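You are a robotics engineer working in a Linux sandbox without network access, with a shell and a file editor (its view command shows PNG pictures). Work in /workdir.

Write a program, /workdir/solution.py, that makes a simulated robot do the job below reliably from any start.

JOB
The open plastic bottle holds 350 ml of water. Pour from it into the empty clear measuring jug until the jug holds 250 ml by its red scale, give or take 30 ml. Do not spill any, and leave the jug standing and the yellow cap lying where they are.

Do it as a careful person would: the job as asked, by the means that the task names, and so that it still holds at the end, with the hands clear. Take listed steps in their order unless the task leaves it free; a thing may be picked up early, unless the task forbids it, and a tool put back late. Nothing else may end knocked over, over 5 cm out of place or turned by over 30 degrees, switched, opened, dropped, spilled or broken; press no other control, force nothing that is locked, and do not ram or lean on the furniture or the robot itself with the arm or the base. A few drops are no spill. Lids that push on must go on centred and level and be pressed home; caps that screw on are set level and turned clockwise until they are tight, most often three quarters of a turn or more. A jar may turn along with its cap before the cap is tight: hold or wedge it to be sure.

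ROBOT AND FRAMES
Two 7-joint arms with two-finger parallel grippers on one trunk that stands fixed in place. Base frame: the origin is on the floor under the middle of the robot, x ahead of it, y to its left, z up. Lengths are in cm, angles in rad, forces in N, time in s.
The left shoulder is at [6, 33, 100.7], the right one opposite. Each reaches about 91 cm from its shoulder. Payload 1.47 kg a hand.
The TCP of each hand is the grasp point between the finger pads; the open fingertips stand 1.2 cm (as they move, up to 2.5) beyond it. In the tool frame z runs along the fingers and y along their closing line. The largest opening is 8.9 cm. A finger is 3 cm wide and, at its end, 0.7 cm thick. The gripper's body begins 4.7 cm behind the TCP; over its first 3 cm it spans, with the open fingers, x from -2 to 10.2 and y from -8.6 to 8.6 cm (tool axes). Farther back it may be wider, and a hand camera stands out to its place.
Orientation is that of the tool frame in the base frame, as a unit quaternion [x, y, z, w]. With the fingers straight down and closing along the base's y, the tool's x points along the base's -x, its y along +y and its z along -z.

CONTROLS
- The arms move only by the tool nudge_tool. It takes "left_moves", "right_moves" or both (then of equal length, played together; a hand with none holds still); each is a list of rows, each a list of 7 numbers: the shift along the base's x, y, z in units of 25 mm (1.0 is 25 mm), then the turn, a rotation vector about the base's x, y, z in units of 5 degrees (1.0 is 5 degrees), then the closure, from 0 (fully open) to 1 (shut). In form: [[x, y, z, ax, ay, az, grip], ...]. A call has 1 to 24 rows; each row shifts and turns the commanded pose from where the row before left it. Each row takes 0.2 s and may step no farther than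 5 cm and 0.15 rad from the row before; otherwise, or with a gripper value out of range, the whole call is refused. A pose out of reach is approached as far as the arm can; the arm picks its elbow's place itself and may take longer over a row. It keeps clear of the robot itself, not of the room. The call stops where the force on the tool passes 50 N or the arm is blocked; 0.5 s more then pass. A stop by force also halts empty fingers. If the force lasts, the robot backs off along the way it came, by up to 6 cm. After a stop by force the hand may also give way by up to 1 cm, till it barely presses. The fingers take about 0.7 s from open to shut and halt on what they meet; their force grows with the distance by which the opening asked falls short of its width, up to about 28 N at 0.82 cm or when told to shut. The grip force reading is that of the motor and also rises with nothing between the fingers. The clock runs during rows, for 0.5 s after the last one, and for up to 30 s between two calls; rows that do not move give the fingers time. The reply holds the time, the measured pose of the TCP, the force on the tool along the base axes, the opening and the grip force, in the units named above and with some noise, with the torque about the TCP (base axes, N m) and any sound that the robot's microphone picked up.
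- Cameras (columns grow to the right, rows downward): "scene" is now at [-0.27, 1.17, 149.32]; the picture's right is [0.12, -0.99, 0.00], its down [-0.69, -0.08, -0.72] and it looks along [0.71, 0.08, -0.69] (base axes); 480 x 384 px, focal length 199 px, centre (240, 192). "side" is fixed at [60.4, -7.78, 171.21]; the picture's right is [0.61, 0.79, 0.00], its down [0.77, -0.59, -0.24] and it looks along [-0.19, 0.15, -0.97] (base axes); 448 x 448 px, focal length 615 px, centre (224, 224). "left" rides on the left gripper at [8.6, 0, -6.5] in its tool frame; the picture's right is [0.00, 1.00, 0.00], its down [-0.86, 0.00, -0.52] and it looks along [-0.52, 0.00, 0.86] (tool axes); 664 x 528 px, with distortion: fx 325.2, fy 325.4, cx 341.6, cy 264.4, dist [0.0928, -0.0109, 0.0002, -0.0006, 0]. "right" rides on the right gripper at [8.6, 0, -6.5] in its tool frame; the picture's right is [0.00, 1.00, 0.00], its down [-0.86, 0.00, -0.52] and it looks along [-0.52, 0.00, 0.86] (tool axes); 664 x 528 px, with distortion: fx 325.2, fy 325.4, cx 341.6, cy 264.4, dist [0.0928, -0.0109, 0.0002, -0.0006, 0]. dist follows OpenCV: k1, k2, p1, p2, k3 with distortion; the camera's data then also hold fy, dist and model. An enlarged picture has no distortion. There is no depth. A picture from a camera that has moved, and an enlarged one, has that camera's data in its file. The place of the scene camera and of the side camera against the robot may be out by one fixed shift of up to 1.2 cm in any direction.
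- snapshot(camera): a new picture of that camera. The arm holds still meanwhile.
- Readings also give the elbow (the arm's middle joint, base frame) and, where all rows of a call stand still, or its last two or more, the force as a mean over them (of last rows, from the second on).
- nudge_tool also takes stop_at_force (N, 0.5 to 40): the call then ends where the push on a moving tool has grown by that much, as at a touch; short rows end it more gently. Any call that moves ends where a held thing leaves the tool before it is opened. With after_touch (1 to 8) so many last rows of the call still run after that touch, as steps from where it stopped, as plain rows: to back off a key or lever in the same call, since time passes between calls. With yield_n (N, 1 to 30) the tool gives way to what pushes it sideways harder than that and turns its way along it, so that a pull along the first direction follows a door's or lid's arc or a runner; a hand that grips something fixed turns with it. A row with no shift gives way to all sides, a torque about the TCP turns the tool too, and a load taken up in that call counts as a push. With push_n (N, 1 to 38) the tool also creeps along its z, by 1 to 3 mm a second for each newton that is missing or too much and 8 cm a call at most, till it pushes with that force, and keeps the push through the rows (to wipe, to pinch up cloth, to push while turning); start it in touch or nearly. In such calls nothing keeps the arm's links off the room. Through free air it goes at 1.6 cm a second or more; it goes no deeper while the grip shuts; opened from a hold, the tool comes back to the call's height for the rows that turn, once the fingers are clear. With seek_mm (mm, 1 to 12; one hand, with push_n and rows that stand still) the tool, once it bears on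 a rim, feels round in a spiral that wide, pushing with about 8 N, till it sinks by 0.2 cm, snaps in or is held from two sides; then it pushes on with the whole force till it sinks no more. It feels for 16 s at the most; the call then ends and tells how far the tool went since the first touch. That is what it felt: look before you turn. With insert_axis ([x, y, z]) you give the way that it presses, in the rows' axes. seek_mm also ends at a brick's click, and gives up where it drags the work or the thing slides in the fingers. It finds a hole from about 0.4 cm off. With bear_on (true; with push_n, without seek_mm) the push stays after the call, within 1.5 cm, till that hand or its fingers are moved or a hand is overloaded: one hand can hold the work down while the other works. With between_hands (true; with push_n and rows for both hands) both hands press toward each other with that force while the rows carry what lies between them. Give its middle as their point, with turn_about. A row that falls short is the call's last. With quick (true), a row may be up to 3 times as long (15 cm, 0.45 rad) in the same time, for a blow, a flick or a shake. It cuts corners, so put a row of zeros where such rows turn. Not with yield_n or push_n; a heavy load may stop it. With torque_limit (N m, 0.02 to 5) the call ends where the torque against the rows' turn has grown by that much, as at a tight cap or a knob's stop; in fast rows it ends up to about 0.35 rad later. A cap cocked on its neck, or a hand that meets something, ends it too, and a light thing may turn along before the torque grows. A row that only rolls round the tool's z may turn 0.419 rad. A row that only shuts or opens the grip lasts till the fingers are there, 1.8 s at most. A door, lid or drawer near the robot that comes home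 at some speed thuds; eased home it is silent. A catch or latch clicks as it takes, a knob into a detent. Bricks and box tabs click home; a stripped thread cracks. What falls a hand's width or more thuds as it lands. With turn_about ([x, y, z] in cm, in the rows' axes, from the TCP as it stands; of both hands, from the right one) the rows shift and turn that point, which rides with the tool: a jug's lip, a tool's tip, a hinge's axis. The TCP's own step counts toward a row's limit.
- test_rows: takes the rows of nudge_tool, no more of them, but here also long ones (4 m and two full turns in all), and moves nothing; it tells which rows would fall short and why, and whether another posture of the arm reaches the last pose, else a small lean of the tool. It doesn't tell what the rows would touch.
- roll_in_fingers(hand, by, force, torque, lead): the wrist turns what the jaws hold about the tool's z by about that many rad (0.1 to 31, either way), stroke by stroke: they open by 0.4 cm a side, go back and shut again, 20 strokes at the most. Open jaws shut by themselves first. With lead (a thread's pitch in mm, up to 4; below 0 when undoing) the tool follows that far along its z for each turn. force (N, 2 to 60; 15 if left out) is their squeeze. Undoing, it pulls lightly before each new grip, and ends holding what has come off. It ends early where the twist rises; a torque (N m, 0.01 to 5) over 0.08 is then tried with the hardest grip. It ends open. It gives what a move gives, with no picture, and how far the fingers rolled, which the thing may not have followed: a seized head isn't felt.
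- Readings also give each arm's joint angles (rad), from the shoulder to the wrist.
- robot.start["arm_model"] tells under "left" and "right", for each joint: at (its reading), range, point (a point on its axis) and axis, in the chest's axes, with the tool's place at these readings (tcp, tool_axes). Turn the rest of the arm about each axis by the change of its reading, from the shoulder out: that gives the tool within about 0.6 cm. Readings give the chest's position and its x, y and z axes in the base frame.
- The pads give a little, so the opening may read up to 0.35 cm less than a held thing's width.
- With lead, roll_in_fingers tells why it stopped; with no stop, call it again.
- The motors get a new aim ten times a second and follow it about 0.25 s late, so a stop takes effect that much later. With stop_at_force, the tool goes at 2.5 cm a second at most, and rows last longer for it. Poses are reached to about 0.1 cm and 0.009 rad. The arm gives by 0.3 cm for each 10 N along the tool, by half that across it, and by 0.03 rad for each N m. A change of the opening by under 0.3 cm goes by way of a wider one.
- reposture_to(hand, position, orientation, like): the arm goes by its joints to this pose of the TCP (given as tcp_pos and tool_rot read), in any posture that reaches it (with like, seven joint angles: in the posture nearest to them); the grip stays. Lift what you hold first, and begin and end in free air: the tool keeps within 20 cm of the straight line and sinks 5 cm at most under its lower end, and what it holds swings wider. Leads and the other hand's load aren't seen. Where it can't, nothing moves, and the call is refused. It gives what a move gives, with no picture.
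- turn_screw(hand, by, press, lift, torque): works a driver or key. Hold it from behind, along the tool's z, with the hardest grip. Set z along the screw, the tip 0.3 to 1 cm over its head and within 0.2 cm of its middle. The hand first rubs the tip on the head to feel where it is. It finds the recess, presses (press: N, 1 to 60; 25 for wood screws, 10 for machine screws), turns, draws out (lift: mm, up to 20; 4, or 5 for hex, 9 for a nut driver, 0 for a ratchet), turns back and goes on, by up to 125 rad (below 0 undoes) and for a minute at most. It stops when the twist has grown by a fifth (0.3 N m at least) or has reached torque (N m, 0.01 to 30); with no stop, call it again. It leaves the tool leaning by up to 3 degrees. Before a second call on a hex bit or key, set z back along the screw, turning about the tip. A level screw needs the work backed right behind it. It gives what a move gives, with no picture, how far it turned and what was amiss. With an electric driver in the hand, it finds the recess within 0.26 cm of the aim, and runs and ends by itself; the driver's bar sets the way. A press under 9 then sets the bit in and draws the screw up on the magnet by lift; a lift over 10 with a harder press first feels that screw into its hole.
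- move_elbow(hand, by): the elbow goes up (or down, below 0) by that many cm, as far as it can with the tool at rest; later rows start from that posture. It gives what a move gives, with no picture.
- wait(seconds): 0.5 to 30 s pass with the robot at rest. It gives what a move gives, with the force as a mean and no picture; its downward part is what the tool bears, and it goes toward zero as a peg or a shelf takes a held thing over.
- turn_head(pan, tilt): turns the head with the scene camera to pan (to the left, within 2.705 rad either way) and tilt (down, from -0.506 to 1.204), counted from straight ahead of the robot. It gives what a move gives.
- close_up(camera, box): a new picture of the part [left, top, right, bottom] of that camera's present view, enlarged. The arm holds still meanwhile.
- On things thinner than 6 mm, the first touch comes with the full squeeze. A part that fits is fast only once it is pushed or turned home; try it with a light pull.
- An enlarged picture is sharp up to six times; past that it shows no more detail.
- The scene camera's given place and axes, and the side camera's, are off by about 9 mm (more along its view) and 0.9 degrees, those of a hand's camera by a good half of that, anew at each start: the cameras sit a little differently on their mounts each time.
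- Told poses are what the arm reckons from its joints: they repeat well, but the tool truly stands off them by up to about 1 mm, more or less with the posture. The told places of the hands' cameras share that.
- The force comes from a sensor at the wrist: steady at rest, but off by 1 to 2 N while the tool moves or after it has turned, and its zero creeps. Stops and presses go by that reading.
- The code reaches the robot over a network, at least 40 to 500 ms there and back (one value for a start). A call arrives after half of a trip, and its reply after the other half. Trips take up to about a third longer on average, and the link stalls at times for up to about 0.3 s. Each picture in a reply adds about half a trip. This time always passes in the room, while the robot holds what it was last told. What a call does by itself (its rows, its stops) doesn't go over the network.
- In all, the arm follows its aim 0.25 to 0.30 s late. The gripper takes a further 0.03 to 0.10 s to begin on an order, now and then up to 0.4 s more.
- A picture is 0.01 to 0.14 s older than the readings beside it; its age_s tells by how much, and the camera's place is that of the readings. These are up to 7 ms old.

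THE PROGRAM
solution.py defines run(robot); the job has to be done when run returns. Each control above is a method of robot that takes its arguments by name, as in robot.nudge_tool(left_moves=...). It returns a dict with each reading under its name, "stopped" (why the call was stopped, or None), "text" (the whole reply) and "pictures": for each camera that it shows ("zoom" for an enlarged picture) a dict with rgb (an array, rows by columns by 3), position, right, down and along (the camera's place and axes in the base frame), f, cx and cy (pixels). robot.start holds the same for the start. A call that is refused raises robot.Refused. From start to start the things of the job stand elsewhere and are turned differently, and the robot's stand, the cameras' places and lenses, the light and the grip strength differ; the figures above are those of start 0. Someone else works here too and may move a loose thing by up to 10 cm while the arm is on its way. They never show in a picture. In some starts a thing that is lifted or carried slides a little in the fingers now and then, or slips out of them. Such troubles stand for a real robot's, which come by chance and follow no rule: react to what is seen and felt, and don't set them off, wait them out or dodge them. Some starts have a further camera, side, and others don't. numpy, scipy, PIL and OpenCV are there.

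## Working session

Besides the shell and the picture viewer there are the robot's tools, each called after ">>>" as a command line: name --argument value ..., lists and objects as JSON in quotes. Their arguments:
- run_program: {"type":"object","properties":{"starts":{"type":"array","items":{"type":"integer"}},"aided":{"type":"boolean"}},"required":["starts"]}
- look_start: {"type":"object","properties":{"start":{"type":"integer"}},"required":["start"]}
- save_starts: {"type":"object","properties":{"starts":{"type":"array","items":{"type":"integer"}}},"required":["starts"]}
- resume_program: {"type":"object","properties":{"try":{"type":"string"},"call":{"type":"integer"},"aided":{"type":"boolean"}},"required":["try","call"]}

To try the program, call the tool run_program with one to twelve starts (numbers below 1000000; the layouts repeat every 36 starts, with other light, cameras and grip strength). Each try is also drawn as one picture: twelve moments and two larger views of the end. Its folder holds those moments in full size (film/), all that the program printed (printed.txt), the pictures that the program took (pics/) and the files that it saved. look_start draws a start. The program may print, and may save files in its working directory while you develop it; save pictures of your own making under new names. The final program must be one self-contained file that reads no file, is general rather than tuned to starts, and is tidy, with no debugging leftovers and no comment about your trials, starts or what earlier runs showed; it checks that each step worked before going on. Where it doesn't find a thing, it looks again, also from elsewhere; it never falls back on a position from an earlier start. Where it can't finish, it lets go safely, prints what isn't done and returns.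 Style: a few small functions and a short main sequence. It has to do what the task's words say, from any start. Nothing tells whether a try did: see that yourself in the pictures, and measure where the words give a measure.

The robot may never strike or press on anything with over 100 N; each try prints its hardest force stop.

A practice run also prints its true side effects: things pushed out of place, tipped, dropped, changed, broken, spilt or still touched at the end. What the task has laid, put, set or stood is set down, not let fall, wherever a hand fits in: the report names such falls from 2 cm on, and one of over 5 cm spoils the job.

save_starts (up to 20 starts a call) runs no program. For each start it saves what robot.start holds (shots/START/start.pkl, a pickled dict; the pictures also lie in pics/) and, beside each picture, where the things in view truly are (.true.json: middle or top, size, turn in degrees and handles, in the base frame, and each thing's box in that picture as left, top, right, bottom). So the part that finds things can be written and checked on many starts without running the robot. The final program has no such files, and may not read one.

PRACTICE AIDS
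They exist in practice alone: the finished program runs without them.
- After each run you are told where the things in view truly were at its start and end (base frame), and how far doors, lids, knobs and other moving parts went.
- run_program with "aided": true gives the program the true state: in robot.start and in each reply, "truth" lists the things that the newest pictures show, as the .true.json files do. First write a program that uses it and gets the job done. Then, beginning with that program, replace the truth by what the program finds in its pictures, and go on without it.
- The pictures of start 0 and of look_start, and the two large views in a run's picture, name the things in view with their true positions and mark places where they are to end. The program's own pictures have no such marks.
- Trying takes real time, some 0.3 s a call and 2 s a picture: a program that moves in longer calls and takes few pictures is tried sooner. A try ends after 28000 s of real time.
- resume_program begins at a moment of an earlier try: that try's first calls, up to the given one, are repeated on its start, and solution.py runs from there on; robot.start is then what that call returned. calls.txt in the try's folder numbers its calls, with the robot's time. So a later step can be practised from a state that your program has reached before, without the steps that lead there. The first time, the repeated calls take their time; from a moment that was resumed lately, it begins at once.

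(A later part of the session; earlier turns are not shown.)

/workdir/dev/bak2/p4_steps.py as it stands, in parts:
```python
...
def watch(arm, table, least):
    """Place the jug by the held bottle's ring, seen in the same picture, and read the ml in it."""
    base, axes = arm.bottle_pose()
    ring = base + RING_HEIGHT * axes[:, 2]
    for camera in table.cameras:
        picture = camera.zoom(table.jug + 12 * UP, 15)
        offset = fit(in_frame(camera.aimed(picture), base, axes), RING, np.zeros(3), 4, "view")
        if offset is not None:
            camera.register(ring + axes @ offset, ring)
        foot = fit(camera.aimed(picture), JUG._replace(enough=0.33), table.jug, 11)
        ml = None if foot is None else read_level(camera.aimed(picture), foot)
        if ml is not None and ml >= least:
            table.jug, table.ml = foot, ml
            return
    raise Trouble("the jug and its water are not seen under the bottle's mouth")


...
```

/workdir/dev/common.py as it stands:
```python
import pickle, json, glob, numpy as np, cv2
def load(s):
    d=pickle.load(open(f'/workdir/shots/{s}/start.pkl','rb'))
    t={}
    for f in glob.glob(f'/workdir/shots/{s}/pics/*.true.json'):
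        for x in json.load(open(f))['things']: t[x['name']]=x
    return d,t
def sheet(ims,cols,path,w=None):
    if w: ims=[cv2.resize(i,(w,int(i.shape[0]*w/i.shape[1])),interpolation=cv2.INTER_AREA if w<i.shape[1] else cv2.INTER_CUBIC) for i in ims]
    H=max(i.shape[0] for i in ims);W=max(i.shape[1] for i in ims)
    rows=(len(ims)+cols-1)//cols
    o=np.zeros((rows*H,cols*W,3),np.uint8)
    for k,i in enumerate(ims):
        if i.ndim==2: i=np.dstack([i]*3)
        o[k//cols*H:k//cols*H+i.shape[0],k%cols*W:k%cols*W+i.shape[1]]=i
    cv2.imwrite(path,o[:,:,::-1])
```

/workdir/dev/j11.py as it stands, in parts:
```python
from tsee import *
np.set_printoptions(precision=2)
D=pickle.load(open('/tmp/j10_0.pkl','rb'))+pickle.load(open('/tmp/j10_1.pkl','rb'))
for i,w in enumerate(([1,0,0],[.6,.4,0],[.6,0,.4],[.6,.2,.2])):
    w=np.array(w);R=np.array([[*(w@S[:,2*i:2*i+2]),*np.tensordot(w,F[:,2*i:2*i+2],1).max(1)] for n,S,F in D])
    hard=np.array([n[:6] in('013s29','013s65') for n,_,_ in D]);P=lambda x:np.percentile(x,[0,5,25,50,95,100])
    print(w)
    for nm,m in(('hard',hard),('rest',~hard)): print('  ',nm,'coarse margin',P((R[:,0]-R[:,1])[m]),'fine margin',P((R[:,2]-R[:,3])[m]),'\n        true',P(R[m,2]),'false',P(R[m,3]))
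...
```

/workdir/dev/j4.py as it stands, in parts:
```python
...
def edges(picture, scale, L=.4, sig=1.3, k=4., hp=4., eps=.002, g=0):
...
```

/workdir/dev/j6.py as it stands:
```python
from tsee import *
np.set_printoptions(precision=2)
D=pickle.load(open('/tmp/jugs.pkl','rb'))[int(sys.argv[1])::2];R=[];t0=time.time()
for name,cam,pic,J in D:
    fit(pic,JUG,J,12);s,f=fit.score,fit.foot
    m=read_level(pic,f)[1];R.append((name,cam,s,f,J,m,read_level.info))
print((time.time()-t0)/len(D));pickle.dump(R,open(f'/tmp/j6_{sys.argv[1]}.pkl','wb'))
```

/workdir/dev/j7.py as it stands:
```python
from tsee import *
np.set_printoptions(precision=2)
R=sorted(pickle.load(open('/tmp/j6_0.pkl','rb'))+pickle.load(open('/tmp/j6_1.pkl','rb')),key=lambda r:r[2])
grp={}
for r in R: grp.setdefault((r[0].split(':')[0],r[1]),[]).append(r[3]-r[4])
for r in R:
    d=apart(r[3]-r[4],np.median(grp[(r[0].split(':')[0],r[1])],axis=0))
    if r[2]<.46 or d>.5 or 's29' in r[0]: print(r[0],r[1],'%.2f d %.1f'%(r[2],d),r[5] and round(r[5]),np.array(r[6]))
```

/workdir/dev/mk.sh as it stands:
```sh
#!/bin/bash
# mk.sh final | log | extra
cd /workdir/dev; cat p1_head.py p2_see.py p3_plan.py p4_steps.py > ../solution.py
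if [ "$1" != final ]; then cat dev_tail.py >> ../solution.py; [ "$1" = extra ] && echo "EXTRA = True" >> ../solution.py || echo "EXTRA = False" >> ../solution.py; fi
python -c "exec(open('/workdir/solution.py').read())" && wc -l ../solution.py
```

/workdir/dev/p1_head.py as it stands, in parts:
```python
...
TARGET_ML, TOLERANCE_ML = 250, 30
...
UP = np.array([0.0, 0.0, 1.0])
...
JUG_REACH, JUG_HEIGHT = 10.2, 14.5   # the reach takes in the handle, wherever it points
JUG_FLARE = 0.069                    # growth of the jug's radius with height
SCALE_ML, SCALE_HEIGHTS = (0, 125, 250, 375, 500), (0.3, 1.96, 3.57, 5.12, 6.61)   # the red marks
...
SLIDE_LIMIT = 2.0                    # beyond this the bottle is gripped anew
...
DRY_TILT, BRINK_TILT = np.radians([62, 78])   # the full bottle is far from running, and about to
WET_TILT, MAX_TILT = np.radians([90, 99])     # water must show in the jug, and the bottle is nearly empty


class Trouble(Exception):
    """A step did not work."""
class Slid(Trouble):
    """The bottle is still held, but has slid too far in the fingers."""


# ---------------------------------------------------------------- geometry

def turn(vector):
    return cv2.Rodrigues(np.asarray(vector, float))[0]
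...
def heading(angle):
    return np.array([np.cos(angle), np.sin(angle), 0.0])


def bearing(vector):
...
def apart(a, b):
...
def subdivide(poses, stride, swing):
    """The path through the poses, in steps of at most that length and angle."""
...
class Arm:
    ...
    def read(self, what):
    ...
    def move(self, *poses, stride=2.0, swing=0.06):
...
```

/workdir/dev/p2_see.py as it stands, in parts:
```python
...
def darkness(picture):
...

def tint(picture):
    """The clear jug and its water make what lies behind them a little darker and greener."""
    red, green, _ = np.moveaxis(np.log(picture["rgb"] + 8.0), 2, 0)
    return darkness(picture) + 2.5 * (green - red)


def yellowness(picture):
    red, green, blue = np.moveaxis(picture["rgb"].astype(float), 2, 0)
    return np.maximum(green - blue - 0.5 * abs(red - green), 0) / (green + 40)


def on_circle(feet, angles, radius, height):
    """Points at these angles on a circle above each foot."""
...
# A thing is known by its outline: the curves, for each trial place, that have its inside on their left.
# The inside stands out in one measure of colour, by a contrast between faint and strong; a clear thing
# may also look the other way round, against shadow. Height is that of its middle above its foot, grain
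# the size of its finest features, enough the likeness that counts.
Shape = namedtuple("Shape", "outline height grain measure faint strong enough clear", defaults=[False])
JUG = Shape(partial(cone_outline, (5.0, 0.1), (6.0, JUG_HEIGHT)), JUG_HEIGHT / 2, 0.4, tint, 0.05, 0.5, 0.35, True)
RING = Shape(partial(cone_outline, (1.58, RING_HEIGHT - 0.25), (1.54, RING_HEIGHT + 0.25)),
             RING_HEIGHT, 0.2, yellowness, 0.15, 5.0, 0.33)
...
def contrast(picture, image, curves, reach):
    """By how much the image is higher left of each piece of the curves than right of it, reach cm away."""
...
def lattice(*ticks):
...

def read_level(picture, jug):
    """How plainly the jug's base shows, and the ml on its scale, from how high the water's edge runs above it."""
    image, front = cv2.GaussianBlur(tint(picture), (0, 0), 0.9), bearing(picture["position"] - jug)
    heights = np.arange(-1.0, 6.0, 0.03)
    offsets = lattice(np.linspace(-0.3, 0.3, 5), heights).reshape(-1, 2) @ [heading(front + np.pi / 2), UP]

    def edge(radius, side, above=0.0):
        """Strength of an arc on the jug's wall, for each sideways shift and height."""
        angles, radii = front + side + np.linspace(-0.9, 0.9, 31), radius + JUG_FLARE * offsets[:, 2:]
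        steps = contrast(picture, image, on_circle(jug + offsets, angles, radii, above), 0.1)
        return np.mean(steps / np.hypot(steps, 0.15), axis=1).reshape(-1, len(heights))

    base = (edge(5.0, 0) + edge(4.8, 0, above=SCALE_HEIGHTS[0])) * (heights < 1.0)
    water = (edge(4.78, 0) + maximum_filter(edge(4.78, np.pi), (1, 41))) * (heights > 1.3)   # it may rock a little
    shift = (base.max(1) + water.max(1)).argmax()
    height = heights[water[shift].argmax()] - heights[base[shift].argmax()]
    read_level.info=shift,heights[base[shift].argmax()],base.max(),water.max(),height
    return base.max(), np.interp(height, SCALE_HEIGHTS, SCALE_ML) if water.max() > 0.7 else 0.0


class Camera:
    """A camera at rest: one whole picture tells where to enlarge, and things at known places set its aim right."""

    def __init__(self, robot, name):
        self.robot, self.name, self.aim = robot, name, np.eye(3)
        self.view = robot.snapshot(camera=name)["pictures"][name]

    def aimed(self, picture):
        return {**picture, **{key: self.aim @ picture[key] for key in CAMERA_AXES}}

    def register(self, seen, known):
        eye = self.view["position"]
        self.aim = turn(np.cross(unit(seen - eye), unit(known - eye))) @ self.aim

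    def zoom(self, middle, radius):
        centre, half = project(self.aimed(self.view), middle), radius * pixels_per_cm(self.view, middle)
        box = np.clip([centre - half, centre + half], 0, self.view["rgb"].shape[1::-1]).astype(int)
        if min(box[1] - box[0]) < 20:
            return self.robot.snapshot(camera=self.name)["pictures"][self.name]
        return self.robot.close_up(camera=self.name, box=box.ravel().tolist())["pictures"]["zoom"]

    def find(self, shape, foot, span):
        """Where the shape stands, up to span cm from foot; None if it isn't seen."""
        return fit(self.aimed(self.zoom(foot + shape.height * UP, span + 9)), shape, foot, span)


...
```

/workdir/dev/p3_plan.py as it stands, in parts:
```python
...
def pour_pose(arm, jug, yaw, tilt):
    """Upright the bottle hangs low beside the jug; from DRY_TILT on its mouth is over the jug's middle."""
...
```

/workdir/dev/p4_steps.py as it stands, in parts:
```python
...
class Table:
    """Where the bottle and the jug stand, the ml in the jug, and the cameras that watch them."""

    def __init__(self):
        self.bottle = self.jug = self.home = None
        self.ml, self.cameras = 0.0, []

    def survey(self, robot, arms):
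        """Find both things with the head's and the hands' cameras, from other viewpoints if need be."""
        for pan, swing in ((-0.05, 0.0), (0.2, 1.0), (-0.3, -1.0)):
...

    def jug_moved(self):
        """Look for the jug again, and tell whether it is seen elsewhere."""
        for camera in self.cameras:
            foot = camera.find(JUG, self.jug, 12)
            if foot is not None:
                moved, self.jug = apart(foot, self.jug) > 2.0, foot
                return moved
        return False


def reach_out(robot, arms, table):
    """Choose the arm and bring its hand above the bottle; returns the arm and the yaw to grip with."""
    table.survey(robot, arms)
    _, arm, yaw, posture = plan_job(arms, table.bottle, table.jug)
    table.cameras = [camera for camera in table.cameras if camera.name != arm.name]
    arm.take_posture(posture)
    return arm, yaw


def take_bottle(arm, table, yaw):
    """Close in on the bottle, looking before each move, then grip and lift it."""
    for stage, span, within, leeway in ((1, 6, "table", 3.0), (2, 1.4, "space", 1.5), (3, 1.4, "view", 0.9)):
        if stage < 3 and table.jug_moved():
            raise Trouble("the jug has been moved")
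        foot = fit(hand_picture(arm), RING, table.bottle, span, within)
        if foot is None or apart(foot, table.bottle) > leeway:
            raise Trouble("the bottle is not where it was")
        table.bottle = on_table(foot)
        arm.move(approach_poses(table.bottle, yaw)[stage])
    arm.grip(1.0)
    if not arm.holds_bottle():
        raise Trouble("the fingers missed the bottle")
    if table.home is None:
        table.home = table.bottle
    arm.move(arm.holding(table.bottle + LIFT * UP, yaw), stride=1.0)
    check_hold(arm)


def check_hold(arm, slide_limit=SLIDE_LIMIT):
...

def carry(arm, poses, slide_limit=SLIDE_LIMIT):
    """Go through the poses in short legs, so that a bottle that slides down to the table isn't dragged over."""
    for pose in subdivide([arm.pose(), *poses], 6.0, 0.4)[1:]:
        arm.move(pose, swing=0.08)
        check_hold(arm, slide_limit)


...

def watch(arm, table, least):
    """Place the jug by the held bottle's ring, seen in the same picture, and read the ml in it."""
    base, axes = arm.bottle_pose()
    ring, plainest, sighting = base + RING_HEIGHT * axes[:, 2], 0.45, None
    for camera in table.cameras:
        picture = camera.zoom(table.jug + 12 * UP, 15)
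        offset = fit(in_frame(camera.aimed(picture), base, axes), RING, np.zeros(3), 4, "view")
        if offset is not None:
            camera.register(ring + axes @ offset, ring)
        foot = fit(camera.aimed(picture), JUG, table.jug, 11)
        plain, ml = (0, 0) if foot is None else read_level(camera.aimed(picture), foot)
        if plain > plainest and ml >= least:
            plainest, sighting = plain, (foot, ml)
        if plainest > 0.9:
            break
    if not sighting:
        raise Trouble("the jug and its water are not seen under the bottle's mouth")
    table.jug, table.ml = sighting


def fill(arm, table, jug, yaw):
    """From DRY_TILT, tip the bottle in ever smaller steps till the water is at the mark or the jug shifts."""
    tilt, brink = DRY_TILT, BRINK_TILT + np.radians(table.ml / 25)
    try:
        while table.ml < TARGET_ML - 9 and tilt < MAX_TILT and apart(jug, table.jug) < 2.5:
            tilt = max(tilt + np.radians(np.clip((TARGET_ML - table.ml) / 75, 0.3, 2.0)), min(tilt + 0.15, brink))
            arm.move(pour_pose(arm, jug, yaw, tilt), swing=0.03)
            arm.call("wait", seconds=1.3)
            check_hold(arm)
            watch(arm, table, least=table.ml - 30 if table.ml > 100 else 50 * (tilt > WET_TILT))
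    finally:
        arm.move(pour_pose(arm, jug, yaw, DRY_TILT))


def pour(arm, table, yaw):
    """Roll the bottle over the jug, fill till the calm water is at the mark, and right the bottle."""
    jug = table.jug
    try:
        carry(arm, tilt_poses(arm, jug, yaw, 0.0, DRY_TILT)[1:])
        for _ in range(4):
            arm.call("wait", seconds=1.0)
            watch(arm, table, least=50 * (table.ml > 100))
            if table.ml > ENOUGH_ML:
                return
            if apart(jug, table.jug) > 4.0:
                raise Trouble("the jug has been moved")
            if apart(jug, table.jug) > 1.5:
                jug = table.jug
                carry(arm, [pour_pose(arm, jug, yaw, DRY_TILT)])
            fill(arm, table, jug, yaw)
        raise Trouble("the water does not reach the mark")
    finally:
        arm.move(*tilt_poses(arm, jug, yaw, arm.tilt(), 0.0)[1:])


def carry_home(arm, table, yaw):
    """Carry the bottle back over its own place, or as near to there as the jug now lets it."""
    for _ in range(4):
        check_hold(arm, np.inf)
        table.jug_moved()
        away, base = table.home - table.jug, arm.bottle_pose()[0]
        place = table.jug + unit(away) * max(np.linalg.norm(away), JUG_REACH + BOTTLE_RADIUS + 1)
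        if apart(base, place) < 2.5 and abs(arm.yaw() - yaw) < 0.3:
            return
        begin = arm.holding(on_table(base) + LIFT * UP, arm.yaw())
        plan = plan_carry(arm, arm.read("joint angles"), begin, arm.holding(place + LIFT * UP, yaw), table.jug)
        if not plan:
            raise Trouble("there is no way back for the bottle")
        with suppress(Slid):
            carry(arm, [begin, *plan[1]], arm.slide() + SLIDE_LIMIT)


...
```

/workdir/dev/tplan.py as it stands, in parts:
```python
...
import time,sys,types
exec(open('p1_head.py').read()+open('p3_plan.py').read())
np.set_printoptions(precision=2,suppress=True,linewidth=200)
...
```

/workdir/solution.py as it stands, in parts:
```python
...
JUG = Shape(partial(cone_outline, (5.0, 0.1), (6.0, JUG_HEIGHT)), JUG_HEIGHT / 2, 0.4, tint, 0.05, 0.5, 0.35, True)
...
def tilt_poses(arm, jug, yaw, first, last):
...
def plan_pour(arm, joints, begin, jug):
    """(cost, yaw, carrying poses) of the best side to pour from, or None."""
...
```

```bash
cd /workdir/dev; python - <<'E'
s=open('p2_see.py').read()
a=s.index('def tint(');b=s.index('def yellowness')
s=s[:a]+'''def greenness(picture):
    """The clear jug and its water make what lies behind them a little greener."""
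    red, green, _ = np.moveaxis(np.log(picture["rgb"] + 8.0), 2, 0)
    return 2.5 * (green - red)


'''+s[b:]
s=s.replace('0.4, tint, 0.05, 0.5, 0.35, True)','0.4, greenness, 0.03, 0.3, 0.33, True)').replace('(6.0, JUG_HEIGHT)), JUG_HEIGHT / 2,','(6.0, JUG_HEIGHT)),\n            JUG_HEIGHT / 2,')
s=s.replace('''; a clear thing
# may also look the other way round, against shadow. Height is that of its middle above its foot, grain
# the size of its finest features, enough the likeness that counts.''','''; a clear thing
# is also known by its sharp edges. Height is that of its middle above its foot, grain the size of its
# finest features, enough the likeness that counts.''')
a=s.index('def read_level(');b=s.index('class Camera')
s=s[:a]+'''def read_level(picture, jug):
    """The ml on the jug's scale, from how high the water's edge runs above that of the base; None if hidden."""
    images = [cv2.GaussianBlur(measure(picture), (0, 0), 0.9) for measure in (darkness, greenness)]
    front, heights = bearing(picture["position"] - jug), np.arange(-1.0, 6.0, 0.03)
    offsets = lattice(np.linspace(-0.3, 0.3, 5), heights).reshape(-1, 2) @ [heading(front + np.pi / 2), UP]

    def edge(radius, side=0.0, above=0.0, either_way=False):
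        """Strength of an arc on the jug's wall, for each sideways shift and height."""
        angles, radii = front + side + np.linspace(-0.9, 0.9, 61), radius + JUG_FLARE * offsets[:, 2:]
        darker, greener = (contrast(picture, image, on_circle(jug + offsets, angles, radii, above), 0.1) for image in images)
        steps = greener + (abs(darker) if either_way else darker)
        return np.mean(steps / np.hypot(steps, 0.15), axis=1).reshape(-1, len(heights))

    base = (edge(5.0, either_way=True) + edge(4.8, above=SCALE_HEIGHTS[0], either_way=True)) * (heights < 1.0)
    water = (edge(4.78) + maximum_filter(edge(4.78, side=np.pi), (1, 41))) * (heights > 1.3)   # it may rock a little
    shift = (base.max(1) + water.max(1)).argmax()
    height = heights[water[shift].argmax()] - heights[base[shift].argmax()]
    read_level.info=shift,heights[base[shift].argmax()],base.max(),water.max(),height
    if base.max() < 0.8:
        return None
    return np.interp(height, SCALE_HEIGHTS, SCALE_ML) if water.max() > 0.7 else 0.0


'''+s[b:]
open('p2_see.py','w').write(s)
E
cp bak2/p4_steps.py bak2/dev_tail.py .; sed -i 's/JUG._replace(enough=0.33)/JUG/' p4_steps.py; sed -i 's/m=read_level(pic,f)\[1\];/m=read_level(pic,f);/' j6.py
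cp /tmp/j6_0.pkl /tmp/j6_0.old; cp /tmp/j6_1.pkl /tmp/j6_1.old
export OMP_NUM_THREADS=1; (timeout 570 python j6.py 0 & timeout 570 python j6.py 1; wait); sed -i "s/if r\[2\]<.46 or d>.5 or 's29' in r\[0\]/if r[2]<.39 or d>.5 or r[6][2]<1.05 or .5<r[6][3]<.9/" j7.py; python j7.py;  (python s1.py 011 013 > /tmp/a1.txt & python s1.py 012 > /tmp/a2.txt; wait); cat /tmp/a1.txt /tmp/a2.txt | awk '{print $1,$6,$7,$8}' | paste - - - -
```

```text
1.0623210875455997
1.0766175098655637
011s19:15 scene 0.13 d 6.6 0.0 [ 4.00 -0.25  0.90  0.06  5.82]
012s27:15 scene 0.17 d 9.0 None [ 4.00 -1.00  0.38  0.07  5.31]
011s10:15 scene 0.17 d 1.7 None [ 2.00 -0.76  0.37  0.16  4.41]
012s28:15 scene 0.18 d 1.9 0.0 [ 2.00 -0.40  1.58  0.05  5.25]
012s31:15 scene 0.20 d 8.9 0.0 [ 3.00 -0.28  1.82 -0.00 -0.72]
009s12:15 scene 0.20 d 4.5 None [ 4.00 -0.67  0.36  0.07  5.88]
012s32:15 scene 0.21 d 8.2 None [ 0.00 -1.00  0.63  0.13  4.95]
012s23:15 scene 0.21 d 5.8 0.0 [ 0.00 -0.28  1.12  0.01  1.62]
011s22:15 scene 0.22 d 0.1 None [ 4.00  0.98  0.32  0.45  4.11]
009s13:15 scene 0.25 d 0.0 None [ 4.00  0.98  0.08  0.17  0.66]
012s25:15 scene 0.25 d 0.3 0.0 [ 0.00 -0.82  1.07  0.23  2.85]
012s27:16 right 0.25 d 0.1 None [ 3.00  0.08  0.60  0.55  3.99]
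011s14:15 scene 0.26 d 0.3 0.0 [ 3.00  0.41  0.96  0.51  0.90]
009s10:15 scene 0.26 d 0.2 None [ 3.00 -0.73  0.33  0.25  6.72]
009s13:47 scene 0.28 d 0.1 None [ 4.00  0.38  0.52  0.15  3.66]
009s13:28 scene 0.28 d 0.0 None [ 4.00  0.68  0.02  0.19  3.96]
009s13:75 scene 0.28 d 0.1 None [ 4.00  0.14  0.28  0.35  2.73]
009s13:43 scene 0.29 d 0.1 None [ 4.00  0.17  0.57  0.13  5.28]
009s13:38 scene 0.30 d 0.1 None [ 4.00  0.11  0.55  0.17  3.60]
011s16:15 scene 0.31 d 1.1 0.0 [ 1.00  0.29  1.09  0.26  4.83]
011s17:15 scene 0.31 d 0.2 182 [ 0.00 -0.64  1.05  0.87  2.70]
012s32:19 scene 0.31 d 0.1 0.0 [ 4.00 -0.16  0.93  0.45  3.57]
009s13:51 scene 0.32 d 0.1 None [ 4.00  0.14  0.50  0.11  5.25]
011s17:26 scene 0.33 d 0.6 None [ 4.00  0.80  0.79  0.20  2.25]
012s31:27 scene 0.33 d 0.1 None [ 4.00  0.41  0.46  0.31  3.69]
012s32:16 right 0.33 d 0.2 0.0 [ 2.00 -0.07  1.09  0.46  3.60]
011s19:28 scene 0.33 d 0.1 None [ 4.00 -1.00  0.57  0.34  6.51]
012s34:15 scene 0.33 d 0.2 0.0 [ 4.00 -0.25  0.88  0.29  6.00]
012s31:104 scene 0.34 d 0.1 234 [ 3.00  0.29  1.16  1.52  3.36]
009s5:15 scene 0.34 d 0.0 None [ 0.00  0.98  0.26  0.51  5.01]
012s31:92 scene 0.34 d 0.0 168 [ 4.00  0.26  1.06  1.31  2.52]
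011s14:27 scene 0.35 d 0.2 0.0 [ 1.00  0.38  0.85  0.31  3.90]
009s9:31 scene 0.36 d 0.1 0.0 [ 2.00 -0.16  1.32  0.21  3.69]
009s9:27 scene 0.36 d 0.2 0.0 [ 1.00 -0.22  1.30  0.23  4.74]
009s10:213 scene 0.36 d 0.1 None [ 0.00  0.98  0.22  0.37  4.23]
011s14:115 scene 0.36 d 0.5 222 [ 2.00 -0.19  1.33  1.16  3.21]
011s11:26 scene 0.37 d 0.4 0.0 [ 0.00 -0.22  1.32  0.41  3.63]
012s31:19 scene 0.37 d 0.1 0.0 [ 3.00  0.35  1.20  0.30  3.69]
011s15:15 scene 0.37 d 0.2 0.0 [ 4.00  0.35  1.12  0.19  4.17]
009s9:15 scene 0.37 d 0.0 0.0 [ 1.00 -0.04  1.33  0.20  4.50]
009s13:19 scene 0.37 d 0.0 0.0 [ 4.00  0.14  1.06  0.27  2.16]
012s32:27 scene 0.37 d 0.4 None [ 4.00  0.38  0.47  0.51  5.07]
009s9:18 scene 0.38 d 0.2 0.0 [ 1.00 -0.25  1.30  0.29  5.01]
009s10:28 scene 0.38 d 0.0 None [ 0.00  0.44  0.37  0.36  5.46]
011s11:49 scene 0.38 d 0.3 0.0 [ 3.00  0.41  1.29  0.46  3.60]
009s11:27 scene 0.38 d 0.0 0.0 [ 3.00  0.20  1.32  0.41  3.69]
009s9:35 scene 0.39 d 0.2 0.0 [ 1.00  0.23  1.22  0.18  4.62]
012s31:76 scene 0.39 d 0.1 0.0 [ 3.00  0.23  1.28  0.41  3.51]
009s12:16 right 0.39 d 0.1 None [ 2.00  0.23  0.76  0.18  3.84]
009s9:39 scene 0.39 d 0.1 0.0 [ 2.00  0.08  1.24  0.18  3.90]
011s11:29 scene 0.40 d 0.3 0.0 [ 3.00 -0.10  1.34  0.52  3.72]
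009s11:42 scene 0.42 d 0.2 0.0 [ 2.00  0.38  1.27  0.56  3.72]
012s29:10 right 0.42 d 0.0 None [ 2.00 -0.13  0.78  0.33  3.36]
009s11:45 scene 0.42 d 0.3 0.0 [ 1.00  0.41  1.28  0.54  3.63]
011s11:61 scene 0.42 d 0.0 66 [ 1.00  0.14  1.44  0.73  1.17]
011s10:27 scene 0.43 d 0.0 0.0 [ 0.00  0.02  0.85  0.46  5.22]
011s20:10 right 0.43 d 0.0 None [ 3.00 -0.31  0.68  0.33  2.16]
011s19:16 right 0.44 d 0.1 0.0 [ 4.00  0.50  0.99  0.30  5.25]
009s12:53 scene 0.44 d 0.1 0.0 [ 2.00 -0.16  1.35  0.68  1.47]
009s10:204 scene 0.45 d 0.0 0.0 [ 0.00  0.02  1.04  0.40  3.03]
009s11:35 scene 0.45 d 0.3 0.0 [ 2.00 -0.04  1.29  0.53  3.57]
009s11:11 scene 0.45 d 0.1 0.0 [ 2.00  0.29  1.30  0.56  3.51]
011s6:65 scene 0.45 d 0.2 0.0 [ 2.00  0.05  1.38  0.64  1.26]
011s11:11 scene 0.46 d 0.2 0.0 [ 2.00  0.32  1.28  0.51  3.57]
012s24:47 scene 0.46 d 0.1 0.0 [ 2.00 -0.37  1.28  0.55  3.90]
011s14:11 scene 0.47 d 0.1 0.0 [ 2.00  0.35  1.18  0.52  3.57]
009s11:39 scene 0.47 d 0.1 0.0 [ 2.00  0.32  1.29  0.50  3.54]
011s19:10 right 0.47 d 0.1 0.0 [ 0.00 -0.07  0.96  0.29  5.73]
012s24:15 scene 0.47 d 0.1 0.0 [ 2.00 -0.22  1.26  0.50  3.90]
012s30:18 scene 0.47 d 0.2 0.0 [ 1.00  0.23  1.24  0.54  3.84]
009s4:126 scene 0.47 d 0.1 0.0 [ 2.00 -0.04  1.02  0.20  4.11]
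009s4:162 scene 0.47 d 0.1 0.0 [ 1.00  0.05  1.50  0.65  1.26]
011s19:116 scene 0.48 d 0.0 0.0 [ 2.00 -0.10  1.42  0.67  1.41]
011s15:85 scene 0.48 d 0.2 111 [ 3.00 -0.46  1.45  0.84  1.77]
012s24:18 scene 0.48 d 0.0 0.0 [ 2.00 -0.31  1.27  0.53  3.87]
009s7:52 scene 0.48 d 0.2 79 [ 2.00 -0.04  1.43  0.77  1.35]
012s30:79 scene 0.49 d 0.1 0.0 [ 2.00  0.23  1.23  0.57  3.54]
011s15:81 scene 0.49 d 0.1 0.0 [ 4.00 -0.34  1.43  0.53  1.65]
012s28:16 right 0.50 d 0.0 0.0 [ 2.00 -0.40  1.03  0.42  5.13]
011s18:81 scene 0.51 d 0.0 0.0 [ 2.00 -0.22  1.37  0.61  1.53]
012s24:11 scene 0.52 d 0.0 0.0 [ 2.00 -0.28  1.20  0.58  3.66]
012s29:188 left 0.53 d 0.0 0.0 [ 2.00  0.11  0.86  0.54  3.54]
012s29:187 scene 0.53 d 0.1 0.0 [ 2.00 -0.10  1.03  0.36  2.31]
012s29:278 left 0.53 d 0.1 0.0 [ 2.00 -0.01  0.92  0.30  3.66]
012s30:67 scene 0.54 d 0.1 0.0 [ 2.00  0.20  1.20  0.54  3.60]
012s29:49 left 0.54 d 0.1 0.0 [ 2.00  0.14  0.89  0.50  3.57]
012s29:48 scene 0.54 d 0.1 0.0 [ 1.00 -0.16  0.97  0.36  2.49]
012s31:16 right 0.54 d 0.1 0.0 [ 3.00 -0.13  0.88  0.62  3.72]
012s30:11 scene 0.55 d 0.1 0.0 [ 2.00  0.11  1.20  0.56  3.60]
012s32:13 right 0.59 d 0.2 0.0 [ 1.00 -0.37  1.34  0.53  3.66]
011_start10 1.89 1.00 0.46]	011_start11 1.81 1.21 0.39]	011_start14 1.81 1.10 0.96]	011_start15 1.82 1.06 0.14]
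011_start16 1.64 1.10 0.92]	011_start17 1.84 1.19 2.98]	011_start18 1.94 1.09 0.65]	011_start19 1.71 1.08 0.80]
011_start20 1.73 1.10 1.12]	011_start21 1.85 0.97 1.77]	011_start22 1.86 1.09 0.84]	011_start6 1.67 1.09 1.33]
013_start29 1.65 1.17 0.47]	013_start35 1.72 1.11 0.94]	013_start65 1.49 1.12 1.88]	013_start72 1.89 1.17 0.30]
013_start73 1.71 1.09 0.82]	013_start74 1.84 1.10 0.94]	013_start75 1.83 1.03 0.67]	013_start76 1.75 1.16 0.54]
013_start77 1.94 1.12 0.34]	013_start79 1.73 1.06 0.80]	013_start80 1.80 1.11 1.24]	013_start81 1.61 1.06 0.49]
012_start23 1.86 1.11 1.59]	012_start24 1.82 1.07 1.40]	012_start25 1.79 1.16 0.84]	012_start26 1.82 1.01 0.61]
012_start27 1.84 1.11 0.93]	012_start28 1.74 1.14 2.77]	012_start29 1.65 1.17 0.47]	012_start30 1.79 1.05 1.62]
012_start31 1.72 0.99 0.36]	012_start32 1.73 0.97 1.76]	012_start33 1.79 1.16 1.02]	012_start34 1.83 1.16 1.91]
```

```bash
cd /workdir/dev; python - <<'E'
s=open('p2_see.py').read()
a=s.index('def greenness(');b=s.index('def yellowness')
s=s[:a]+'''def greenness(picture):
    red, green, _ = np.moveaxis(np.log(picture["rgb"] + 8.0), 2, 0)
    return 2.5 * (green - red)


def tint(picture):
    """The clear jug and its water make what lies behind them a little greener, and mostly darker."""
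    return greenness(picture) + 0.25 * darkness(picture)


'''+s[b:]
s=s.replace('0.4, greenness, 0.03, 0.3, 0.33, True)','0.4, tint, 0.03, 0.35, 0.34, True)')
open('p2_see.py','w').write(s)
E
sed -i 's/^SH=.*/SH=[JUG._replace(clear=False),JUG._replace(clear=False,measure=lambda p:greenness(p)+.45*darkness(p),faint=.035,strong=.35)]/' j10.py
export OMP_NUM_THREADS=1; (timeout 570 python j10.py 0 & timeout 570 python j10.py 1; wait); python j11.py; (python s1.py 011 013 > /tmp/a1.txt & python s1.py 012 > /tmp/a2.txt; wait); cat /tmp/a1.txt /tmp/a2.txt | awk '{print $1,$6,$7,$8}' | paste - - - -
```

```text
[ 1  0  0]
   hard coarse margin [ 0.07  0.10  0.14  0.16  0.26  0.27] fine margin [ 0.04  0.09  0.13  0.16  0.27  0.29] 
        true [ 0.50  0.51  0.53  0.56  0.66  0.68] false [ 0.36  0.36  0.38  0.40  0.45  0.47]
   rest coarse margin [-0.16  0.00  0.12  0.17  0.26  0.32] fine margin [-0.13  0.01  0.12  0.17  0.26  0.35] 
        true [ 0.13  0.31  0.49  0.55  0.64  0.71] false [ 0.18  0.26  0.32  0.37  0.45  0.48]
   wrong: 009s13:15 0.26 009s13:28 0.30 009s13:47 0.34 012s27:16 0.28 009s13:43 0.32 009s13:75 0.31 012s25:15 0.27 012s31:92 0.33 012s32:15 0.27
[ 0.60  0.40  0.00]
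   hard coarse margin [ 0.05  0.08  0.11  0.20  0.32  0.36] fine margin [-0.00  0.02  0.08  0.15  0.25  0.28] 
        true [ 0.40  0.42  0.45  0.47  0.57  0.57] false [ 0.28  0.29  0.31  0.33  0.43  0.44]
   rest coarse margin [-0.19  0.07  0.18  0.24  0.31  0.38] fine margin [-0.18  0.04  0.14  0.19  0.29  0.36] 
        true [ 0.07  0.34  0.49  0.54  0.61  0.69] false [ 0.13  0.25  0.29  0.34  0.42  0.45]
   wrong: 009s13:15 0.28 009s13:28 0.34 009s13:47 0.33 011s14:15 0.32 009s13:43 0.33 009s13:75 0.27
[ 0.60  0.00  0.40]
   hard coarse margin [ 0.01  0.02  0.06  0.16  0.30  0.33] fine margin [-0.04 -0.02  0.04  0.13  0.27  0.29] 
        true [ 0.39  0.39  0.41  0.45  0.56  0.57] false [ 0.24  0.26  0.30  0.34  0.42  0.44]
   rest coarse margin [-0.21  0.06  0.17  0.23  0.30  0.38] fine margin [-0.20  0.04  0.16  0.20  0.30  0.36] 
        true [ 0.08  0.35  0.51  0.55  0.63  0.70] false [ 0.14  0.24  0.30  0.34  0.42  0.45]
   wrong: 009s13:15 0.29 009s13:28 0.35 009s13:47 0.33 011s14:15 0.33 009s13:43 0.34 009s13:75 0.26
[ 0.60  0.20  0.20]
   hard coarse margin [ 0.04  0.05  0.08  0.18  0.31  0.34] fine margin [-0.02 -0.00  0.06  0.14  0.26  0.30] 
        true [ 0.39  0.41  0.43  0.46  0.56  0.57] false [ 0.24  0.26  0.31  0.34  0.43  0.44]
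   rest coarse margin [-0.20  0.07  0.18  0.23  0.31  0.38] fine margin [-0.19  0.04  0.15  0.20  0.30  0.36] 
        true [ 0.07  0.34  0.50  0.55  0.62  0.69] false [ 0.14  0.24  0.30  0.34  0.42  0.45]
   wrong: 009s13:15 0.29 009s13:28 0.34 009s13:47 0.33 011s14:15 0.33 009s13:43 0.33
011_start10 2.07 1.01 0.46]	011_start11 2.09 1.09 0.39]	011_start14 2.01 0.99 0.96]	011_start15 2.06 1.07 0.14]
011_start16 2.05 1.04 0.92]	011_start17 1.97 1.30 2.98]	011_start18 2.14 1.03 0.65]	011_start19 1.91 1.02 0.80]
011_start20 1.91 1.17 1.12]	011_start21 2.05 1.04 1.77]	011_start22 2.07 1.00 0.69]	011_start6 2.03 0.99 1.33]
013_start29 1.74 1.10 0.47]	013_start35 1.94 1.20 0.94]	013_start65 1.59 1.02 1.40]	013_start72 2.15 1.11 0.30]
013_start73 1.94 0.97 0.82]	013_start74 2.08 0.99 0.20]	013_start75 2.05 1.00 0.67]	013_start76 1.97 1.06 0.54]
013_start77 2.08 1.02 0.34]	013_start79 2.06 0.96 0.80]	013_start80 1.95 0.98 0.31]	013_start81 1.78 1.03 0.54]
012_start23 2.08 1.02 1.01]	012_start24 2.02 1.02 1.40]	012_start25 2.06 1.00 0.84]	012_start26 2.09 1.03 0.81]
012_start27 2.05 1.01 0.93]	012_start28 1.98 1.30 1.84]	012_start29 1.74 1.10 0.47]	012_start30 2.00 1.04 1.62]
012_start31 1.98 1.07 0.36]	012_start32 2.07 1.06 1.76]	012_start33 2.09 1.10 1.02]	012_start34 2.01 1.23 1.91]
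```

```bash
cd /workdir/dev; python - <<'E'
s=open('p2_see.py').read()
s=s.replace('0.25 * darkness(picture)','0.15 * darkness(picture)')
open('p2_see.py','w').write(s)
s=open('p4_steps.py').read()
s=s.replace('''"""Where the bottle and the jug stand, the ml in the jug, and the cameras that watch them."""''','''"""Where the bottle and the jug stand, the ml that the jug holds and at most can hold by now, and the cameras."""''')
s=s.replace("self.ml, self.cameras = 0.0, []","self.ml, self.most_ml, self.cameras = 0.0, 0.0, []")
s=s.replace('''        if ml is not None and ml >= least:
            table.jug, table.ml = foot, ml
''','''        if ml and ml > table.most_ml:
            ml = 0.0   # a mark on the dry wall, not water
        if ml is not None and ml >= least:
            table.jug, table.ml = foot, ml
''')
s=s.replace('''            arm.move(pour_pose(arm, jug, yaw, tilt), swing=0.03)
''','''            table.most_ml = max(table.most_ml, ML_PER_RAD * (tilt - BRINK_TILT))
            arm.move(pour_pose(arm, jug, yaw, tilt), swing=0.03)
''')
s=s.replace("BRINK_TILT + np.radians(table.ml / 25)","BRINK_TILT + table.ml / ML_PER_RAD")
s=s.replace("tilt = max(tilt + np.radians(np.clip((TARGET_ML - table.ml) / 75, 0.3, 2.0)), min(tilt + 0.15, brink))",
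"tilt = max(tilt + np.clip((TARGET_ML - table.ml) / ML_PER_RAD / 3, 0.005, 0.035), min(tilt + 0.15, brink))")
open('p4_steps.py','w').write(s)
s=open('p1_head.py').read()
s=s.replace('''and the bottle is nearly empty
''','''and the bottle is nearly empty
ML_PER_RAD = 1450                             # no more than this runs out for the tilt beyond the brink
''')
open('p1_head.py','w').write(s)
E
cat > fault_tail.py <<'E'

# ================= fault injection (by start's right tcp hash)
_run2 = run
def run(robot):
    G = globals(); t = {x['name']: x for x in robot.start['truth']}
    B, J = (np.r_[t[n]['centre'][:2], 75] for n in ('water bottle', 'measuring jug'))
    mode = FAULTS.get((round(B[0]), round(B[1])))
    print('FAULT', mode)
    state = {'on': True, 'surveys': 0}
    kind, off = mode[0], np.r_[mode[1], 0.]
    find = Camera.find
    def f(self, shape, foot, span):
        mine = (shape is RING) == (kind == 'bottle')
        if kind == 'survey': return find(self, shape, foot, span) if state['surveys'] >= 2 * mode[1][0] + 1 else None
        if not (state['on'] and mine): return find(self, shape, foot, span)
        r = find(self, shape, foot - off * (span > 6), span)
        return None if r is None else r + off
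    Camera.find = f
    def hook(name, fn):
        g = G[name]
        def h(*a, **k): fn(); return g(*a, **k)
        G[name] = h
    hook('search', lambda: state.update(surveys=state['surveys'] + 1))
    hook({'bottle': 'take_bottle', 'jug1': 'take_bottle', 'jug2': 'carry_to_jug', 'jug3': 'carry', 'jug4': 'pour', 'survey': 'pour'}[kind], lambda: state.update(on=False))
    _run2(robot)
E
python - <<'E'
from common import *
for s in (4,5,6,7,8,9,12,13,14,15,16,18,20,22,23,24):
    d,t=load(s);print(s,t['water bottle']['centre'][:2],t['measuring jug']['centre'][:2])
E
```

```text
4 [54.6, -6.4] [72.9, 9.8]
5 [46.5, -16.3] [77.9, 8.3]
6 [73.7, -19.5] [87.0, -8.2]
7 [38.2, -11.0] [62.3, 9.5]
8 [55.9, 0.9] [73.4, 21.1]
9 [63.6, -20.8] [71.2, 27.5]
12 [63.2, -12.9] [80.6, 7.9]
13 [50.3, -16.8] [75.6, 22.1]
14 [63.3, 4.9] [89.6, 13.3]
15 [48.4, 6.4] [82.5, -9.3]
16 [50.4, -9.8] [83.5, -11.8]
18 [42.6, -4.7] [74.0, 7.1]
20 [51.7, -10.7] [62.9, -0.9]
22 [50.3, -15.8] [80.3, 2.7]
23 [58.2, 10.5] [87.2, -1.6]
24 [38.3, -4.9] [84.0, 5.7]
```

```bash
cd /workdir/dev; python - <<'E'
s=open('p1_head.py').read()
s=s.replace('''too far in the fingers."""
''','''too far in the fingers."""


class Moved(Trouble):
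    """The jug is seen in a new place."""
''')
open('p1_head.py','w').write(s)
s=open('p4_steps.py').read()
a=s.index('    def jug_moved(');b=s.index('def reach_out')
s=s[:a]+'''    def check_jug(self):
        """Look for the jug again, with the first camera that has a view of it."""
        for camera in self.cameras:
            foot = camera.find(JUG, self.jug, 12)
            if foot is not None:
                before, self.jug = self.jug, foot
                if apart(foot, before) > 2.0:
                    raise Moved("the jug is not where it was")
                return


'''+s[b:]
s=s.replace('''        if stage < 3 and table.jug_moved():
            raise Trouble("the jug has been moved")
''','''        if stage < 3:
            table.check_jug()
''')
a=s.index('def carry(');b=s.index('def watch(')
s=s[:a]+'''def carry(arm, table, poses, slide_limit=SLIDE_LIMIT):
    """Go through the poses in short legs, so as not to run into a shifted jug or drag a sliding bottle."""
    for pose in subdivide([arm.pose(), *poses], 6.0, 0.4)[1:]:
        table.check_jug()
        arm.move(pose, swing=0.08)
        check_hold(arm, slide_limit)


def carry_to_jug(arm, table):
    """Bring the bottle beside the jug; returns the yaw to pour with."""
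    for _ in range(4):
        plan = plan_pour(arm, arm.read("joint angles"), arm.pose(), table.jug)
        if not plan:
            raise Trouble("the jug is out of this hand's reach")
        with suppress(Moved):
            carry(arm, table, plan[2])
            return plan[1]
    raise Trouble("the jug does not stay in its place")


'''+s[b:]
s=s.replace("carry(arm, tilt_poses(","carry(arm, table, tilt_poses(").replace("carry(arm, [pour_pose(","carry(arm, table, [pour_pose(")
s=s.replace('''raise Trouble("the jug has been moved")''','''raise Moved("the jug is not under the bottle's mouth")''')
s=s.replace("        table.jug_moved()\n","").replace('''suppress(Slid):
            carry(arm, [begin''','''suppress(Slid, Moved):
            carry(arm, table, [begin''')
open('p4_steps.py','w').write(s)
E
grep -n "jug_moved\|carry(" p4_steps.py; ./mk.sh log; cat fault_tail.py >> ../solution.py; cat >> ../solution.py <<'E'
FAULTS = {(55,-6):('bottle',(7,7)), (74,-20):('bottle',(-8,3)), (74,-19):('bottle',(-8,3)), (56,1):('jug1',(-6,-7)), (63,-13):('jug2',(-7,6)), (50,-17):('jug3',(5,-8)), (63,5):('jug4',(-2,2.5)), (48,6):('jug4',(-5,6)), (50,-10):('survey',(1,0)), (43,-5):('survey',(2,0)), (52,-11):('bottle',(0,-2.5))}
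E
```

```text
84:def carry(arm, table, poses, slide_limit=SLIDE_LIMIT):
99:            carry(arm, table, plan[2])
142:        carry(arm, table, tilt_poses(arm, jug, yaw, 0.0, DRY_TILT)[1:])
152:                carry(arm, table, [pour_pose(arm, jug, yaw, DRY_TILT)])
168:        plan = plan_carry(arm, arm.read("joint angles"), begin, arm.holding(place + LIFT * UP, yaw), table.jug)
172:            carry(arm, table, [begin, *plan[1]], arm.slide() + SLIDE_LIMIT)
874 ../solution.py
```

>>> run_program --starts '[112,114,116,120,121,122,123,124,126,128]' --aided true

```text
start 112: the program ran to its end; ended at 171 s after 164 calls; force stops 0; side effects: none; picture: runs/014_start112/film.png
truly, at the start (base frame, cm): water bottle middle [54.6, -6.4, 85.6], turned 68.0 degrees; measuring jug middle [72.9, 9.8, 82.2], turned -18.0 degrees; lid middle [60.6, -18.2, 75.6], turned -135.0 degrees
truly, at the end (base frame, cm): water bottle middle [54.5, -6.2, 85.6], turned 68.0 degrees; measuring jug middle [72.9, 9.8, 82.2], turned -18.0 degrees
FAULT ('bottle', (7, 7))
 13   4.6 plan_job right cost 0.30 yaw 0.54 [62.11  0.99] [72.32 10.75]
Trouble: the bottle is not where it was.
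 30  24.5 plan_job right cost 0.15 yaw 0.75 [55.13 -6.01] [72.3  10.79]
   INHAND 40 [0.3 0.  0. ] 0
Done: the jug was last seen to hold 248 ml of the 250 ml asked for.
levels 175 199 217 231 238 245 248 q4 1.42 FINAL 250 252 255

start 114: the program ran to its end; ended at 171 s after 162 calls; force stops 0; side effects: none; picture: runs/014_start114/film.png
truly, at the start (base frame, cm): water bottle middle [73.7, -19.5, 85.6], turned -113.0 degrees; measuring jug middle [87.0, -8.2, 82.2], turned -41.0 degrees; lid middle [54.5, -23.3, 75.6], turned -135.0 degrees
truly, at the end (base frame, cm): water bottle middle [73.7, -19.4, 85.6], turned -123.0 degrees; measuring jug middle [87.0, -8.2, 82.2], turned -41.0 degrees
FAULT ('bottle', (-8, 3))
 13   4.7 plan_job right cost 0.15 yaw 0.26 [ 66.62 -17.1 ] [87.3  -7.89]
Trouble: the bottle is not where it was.
 30  25.8 plan_job right cost 0.13 yaw 0.19 [ 74.63 -20.11] [87.08 -7.98]
   INHAND 40 [ 0.5 -0.1 -0. ] 0
Done: the jug was last seen to hold 252 ml of the 250 ml asked for.
levels 201 217 234 234 238 245 252 q4 1.07 FINAL 252 252 252

start 116: the program ran to its end; ended at 197 s after 159 calls; force stops 0; side effects: none; picture: runs/014_start116/film.png
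truly, at the start (base frame, cm): water bottle middle [55.9, 0.9, 85.6], turned 77.0 degrees; measuring jug middle [73.4, 21.1, 82.2], turned 129.0 degrees
truly, at the end (base frame, cm): water bottle middle [56.1, 0.8, 85.6], turned 77.0 degrees; measuring jug middle [73.4, 21.1, 82.2], turned 129.0 degrees
FAULT ('jug1', (-6, -7))
 13   4.9 plan_job right cost 0.30 yaw 0.60 [55.92  1.51] [68.21 14.06]
Trouble: the jug is not where it was.
 29  27.9 plan_job right cost 0.49 yaw 0.61 [55.91  1.53] [74.21 21.07]
   INHAND 39 [ 0.5  0.  -0.1] 0
Done: the jug was last seen to hold 243 ml of the 250 ml asked for.
levels 136 168 199 224 234 243 243 q4 1.03 FINAL 245 248 255

start 120: the program ran to its end; ended at 193 s after 146 calls; force stops 0; side effects: none; picture: runs/014_start120/film.png
truly, at the start (base frame, cm): water bottle middle [63.2, -12.9, 85.6], turned 39.0 degrees; measuring jug middle [80.6, 7.9, 82.2], turned 142.0 degrees; lid middle [49.9, -7.4, 75.6], turned -135.0 degrees
truly, at the end (base frame, cm): water bottle middle [63.3, -13.1, 85.6], turned 37.0 degrees; measuring jug middle [80.6, 7.9, 82.2], turned 142.0 degrees
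FAULT ('jug2', (-7, 6))
 13   5.5 plan_job right cost 0.00 yaw 0.34 [ 63.33 -13.  ] [74.75 12.91]
   INHAND 23 [ 0.3 -0.   0.1] 0
Done: the jug was last seen to hold 248 ml of the 250 ml asked for.
levels 213 224 224 241 241 245 248 q4 1.13 FINAL 250 245 243

start 121: the program ran to its end; ended at 291 s after 250 calls; force stops 0; side effects: none; picture: runs/014_start121/film.png
truly, at the start (base frame, cm): water bottle middle [50.3, -16.8, 85.6], turned 5.0 degrees; measuring jug middle [75.6, 22.1, 82.2], turned -26.0 degrees
truly, at the end (base frame, cm): water bottle middle [50.7, -17.2, 85.6], turned -3.0 degrees; measuring jug middle [75.6, 22.1, 82.2], turned -26.0 degrees
FAULT ('jug3', (5, -8))
 13   5.0 plan_job left cost 0.31 yaw -0.84 [ 50.12 -15.99] [79.58 15.49]
   INHAND 24 [-0.  -0.  -0.1] 0
   INHAND 199 [-0.3  0.  -1.2] 4
   INHAND 221 [-0.5 -0.  -1.9] 5
   MOVED 234 water bottle [-0.2  0.4 -0.1]
Done: the jug was last seen to hold 255 ml of the 250 ml asked for.
levels 208 220 234 -1 241 248 255 q4 1.76 FINAL 245 241 257

start 122: the program ran to its end; ended at 350 s after 255 calls; force stops 0; side effects: none; picture: runs/014_start122/film.png
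truly, at the start (base frame, cm): water bottle middle [63.3, 4.9, 85.6], turned 143.0 degrees; measuring jug middle [89.6, 13.3, 82.2], turned -90.0 degrees
truly, at the end (base frame, cm): water bottle middle [63.3, 4.8, 85.6], turned 140.0 degrees; measuring jug middle [89.6, 13.3, 82.2], turned -90.0 degrees
FAULT ('jug4', (-2, 2.5))
 13   5.4 plan_job left cost 0.30 yaw -0.45 [63.77  4.75] [88.32 17.05]
   INHAND 24 [ 0.9 -0.   0.1] 0
Trouble: the jug is not where it was.
 98 119.5 plan_job left cost 0.70 yaw -0.46 [63.95  4.6 ] [90.33 14.51]
Done: the jug was last seen to hold 250 ml of the 250 ml asked for.
levels 192 217 236 241 241 243 250 q4 1.15 FINAL 250 260 257

start 123: the program ran to its end; ended at 367 s after 273 calls; force stops 0; side effects: none; picture: runs/014_start123/film.png
truly, at the start (base frame, cm): water bottle middle [48.4, 6.4, 85.6], turned 50.0 degrees; measuring jug middle [82.5, -9.3, 82.2], turned -7.0 degrees
truly, at the end (base frame, cm): water bottle middle [48.0, 6.1, 85.6], turned 47.0 degrees; measuring jug middle [82.5, -9.3, 82.2], turned -7.0 degrees
FAULT ('jug4', (-5, 6))
 13   5.8 plan_job left cost 0.35 yaw -1.05 [48.84  6.63] [76.53 -2.89]
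   INHAND 23 [ 0.3  0.  -0.1] 0
Trouble: the jug is not where it was.
 85 104.3 plan_job right cost 0.43 yaw 0.50 [48.66  6.41] [81.57 -8.93]
Done: the jug was last seen to hold 257 ml of the 250 ml asked for.
levels 220 234 236 241 241 250 257 q4 1.43 FINAL 257 267 267

start 124: the program ran to its end; ended at 297 s after 282 calls; force stops 0; side effects: none; picture: runs/014_start124/film.png
truly, at the start (base frame, cm): water bottle middle [50.4, -9.8, 85.6], turned -60.0 degrees; measuring jug middle [83.5, -11.8, 82.2], turned 15.0 degrees
truly, at the end (base frame, cm): water bottle middle [50.8, -9.8, 85.6], turned -59.0 degrees; measuring jug middle [83.5, -11.8, 82.2], turned 15.0 degrees
FAULT ('survey', (1, 0))
 20  11.8 plan_job left cost 0.52 yaw -0.77 [ 49.91 -10.  ] [ 81.26 -12.38]
   INHAND 30 [0.4 0.1 0.1] 0
Trouble: the jug and its water are not seen under the bottle's mouth.
128 126.7 plan_job left cost 0.50 yaw -0.77 [50.08 -9.7 ] [ 81.16 -12.32]
Done: the jug was last seen to hold 257 ml of the 250 ml asked for.
levels 217 229 241 236 238 243 257 q4 0.99 FINAL 255 252 255

start 126: the program ran to its end; ended at 216 s after 179 calls; force stops 0; side effects: none; picture: runs/014_start126/film.png
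truly, at the start (base frame, cm): water bottle middle [42.6, -4.7, 85.6], turned 115.0 degrees; measuring jug middle [74.0, 7.0, 82.2], turned 92.0 degrees; lid middle [50.7, -27.1, 75.6], turned -135.0 degrees
truly, at the end (base frame, cm): water bottle middle [42.4, -5.2, 85.6], turned 126.0 degrees; measuring jug middle [74.0, 7.0, 82.2], turned 92.0 degrees
FAULT ('survey', (2, 0))
 27  21.8 plan_job right cost 0.57 yaw 1.41 [43.05 -4.27] [75.13  5.39]
   INHAND 37 [ 0.3 -0.  -0. ] 0
   INHAND 59 [ 0.2  0.  -0.5] 1
Done: the jug was last seen to hold 243 ml of the 250 ml asked for.
levels 182 203 208 234 234 243 243 q4 1.47 FINAL 243 252 243

start 128: the program ran to its end; ended at 151 s after 155 calls; force stops 0; side effects: none; picture: runs/014_start128/film.png
truly, at the start (base frame, cm): water bottle middle [51.7, -10.7, 85.6], turned -104.0 degrees; measuring jug middle [62.9, -0.9, 82.2], turned 125.0 degrees
truly, at the end (base frame, cm): water bottle middle [51.9, -10.8, 85.6], turned -105.0 degrees; measuring jug middle [62.9, -0.9, 82.2], turned 125.0 degrees
FAULT ('bottle', (0, -2.5))
 13   4.7 plan_job right cost 0.95 yaw -0.08 [ 51.45 -12.68] [63.48 -1.39]
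   INHAND 23 [ 0.4 -0.1  0. ] 0
Done: the jug was last seen to hold 245 ml of the 250 ml asked for.
levels 141 171 203 227 241 243 245 q4 2.08 FINAL 248 245 -1
```

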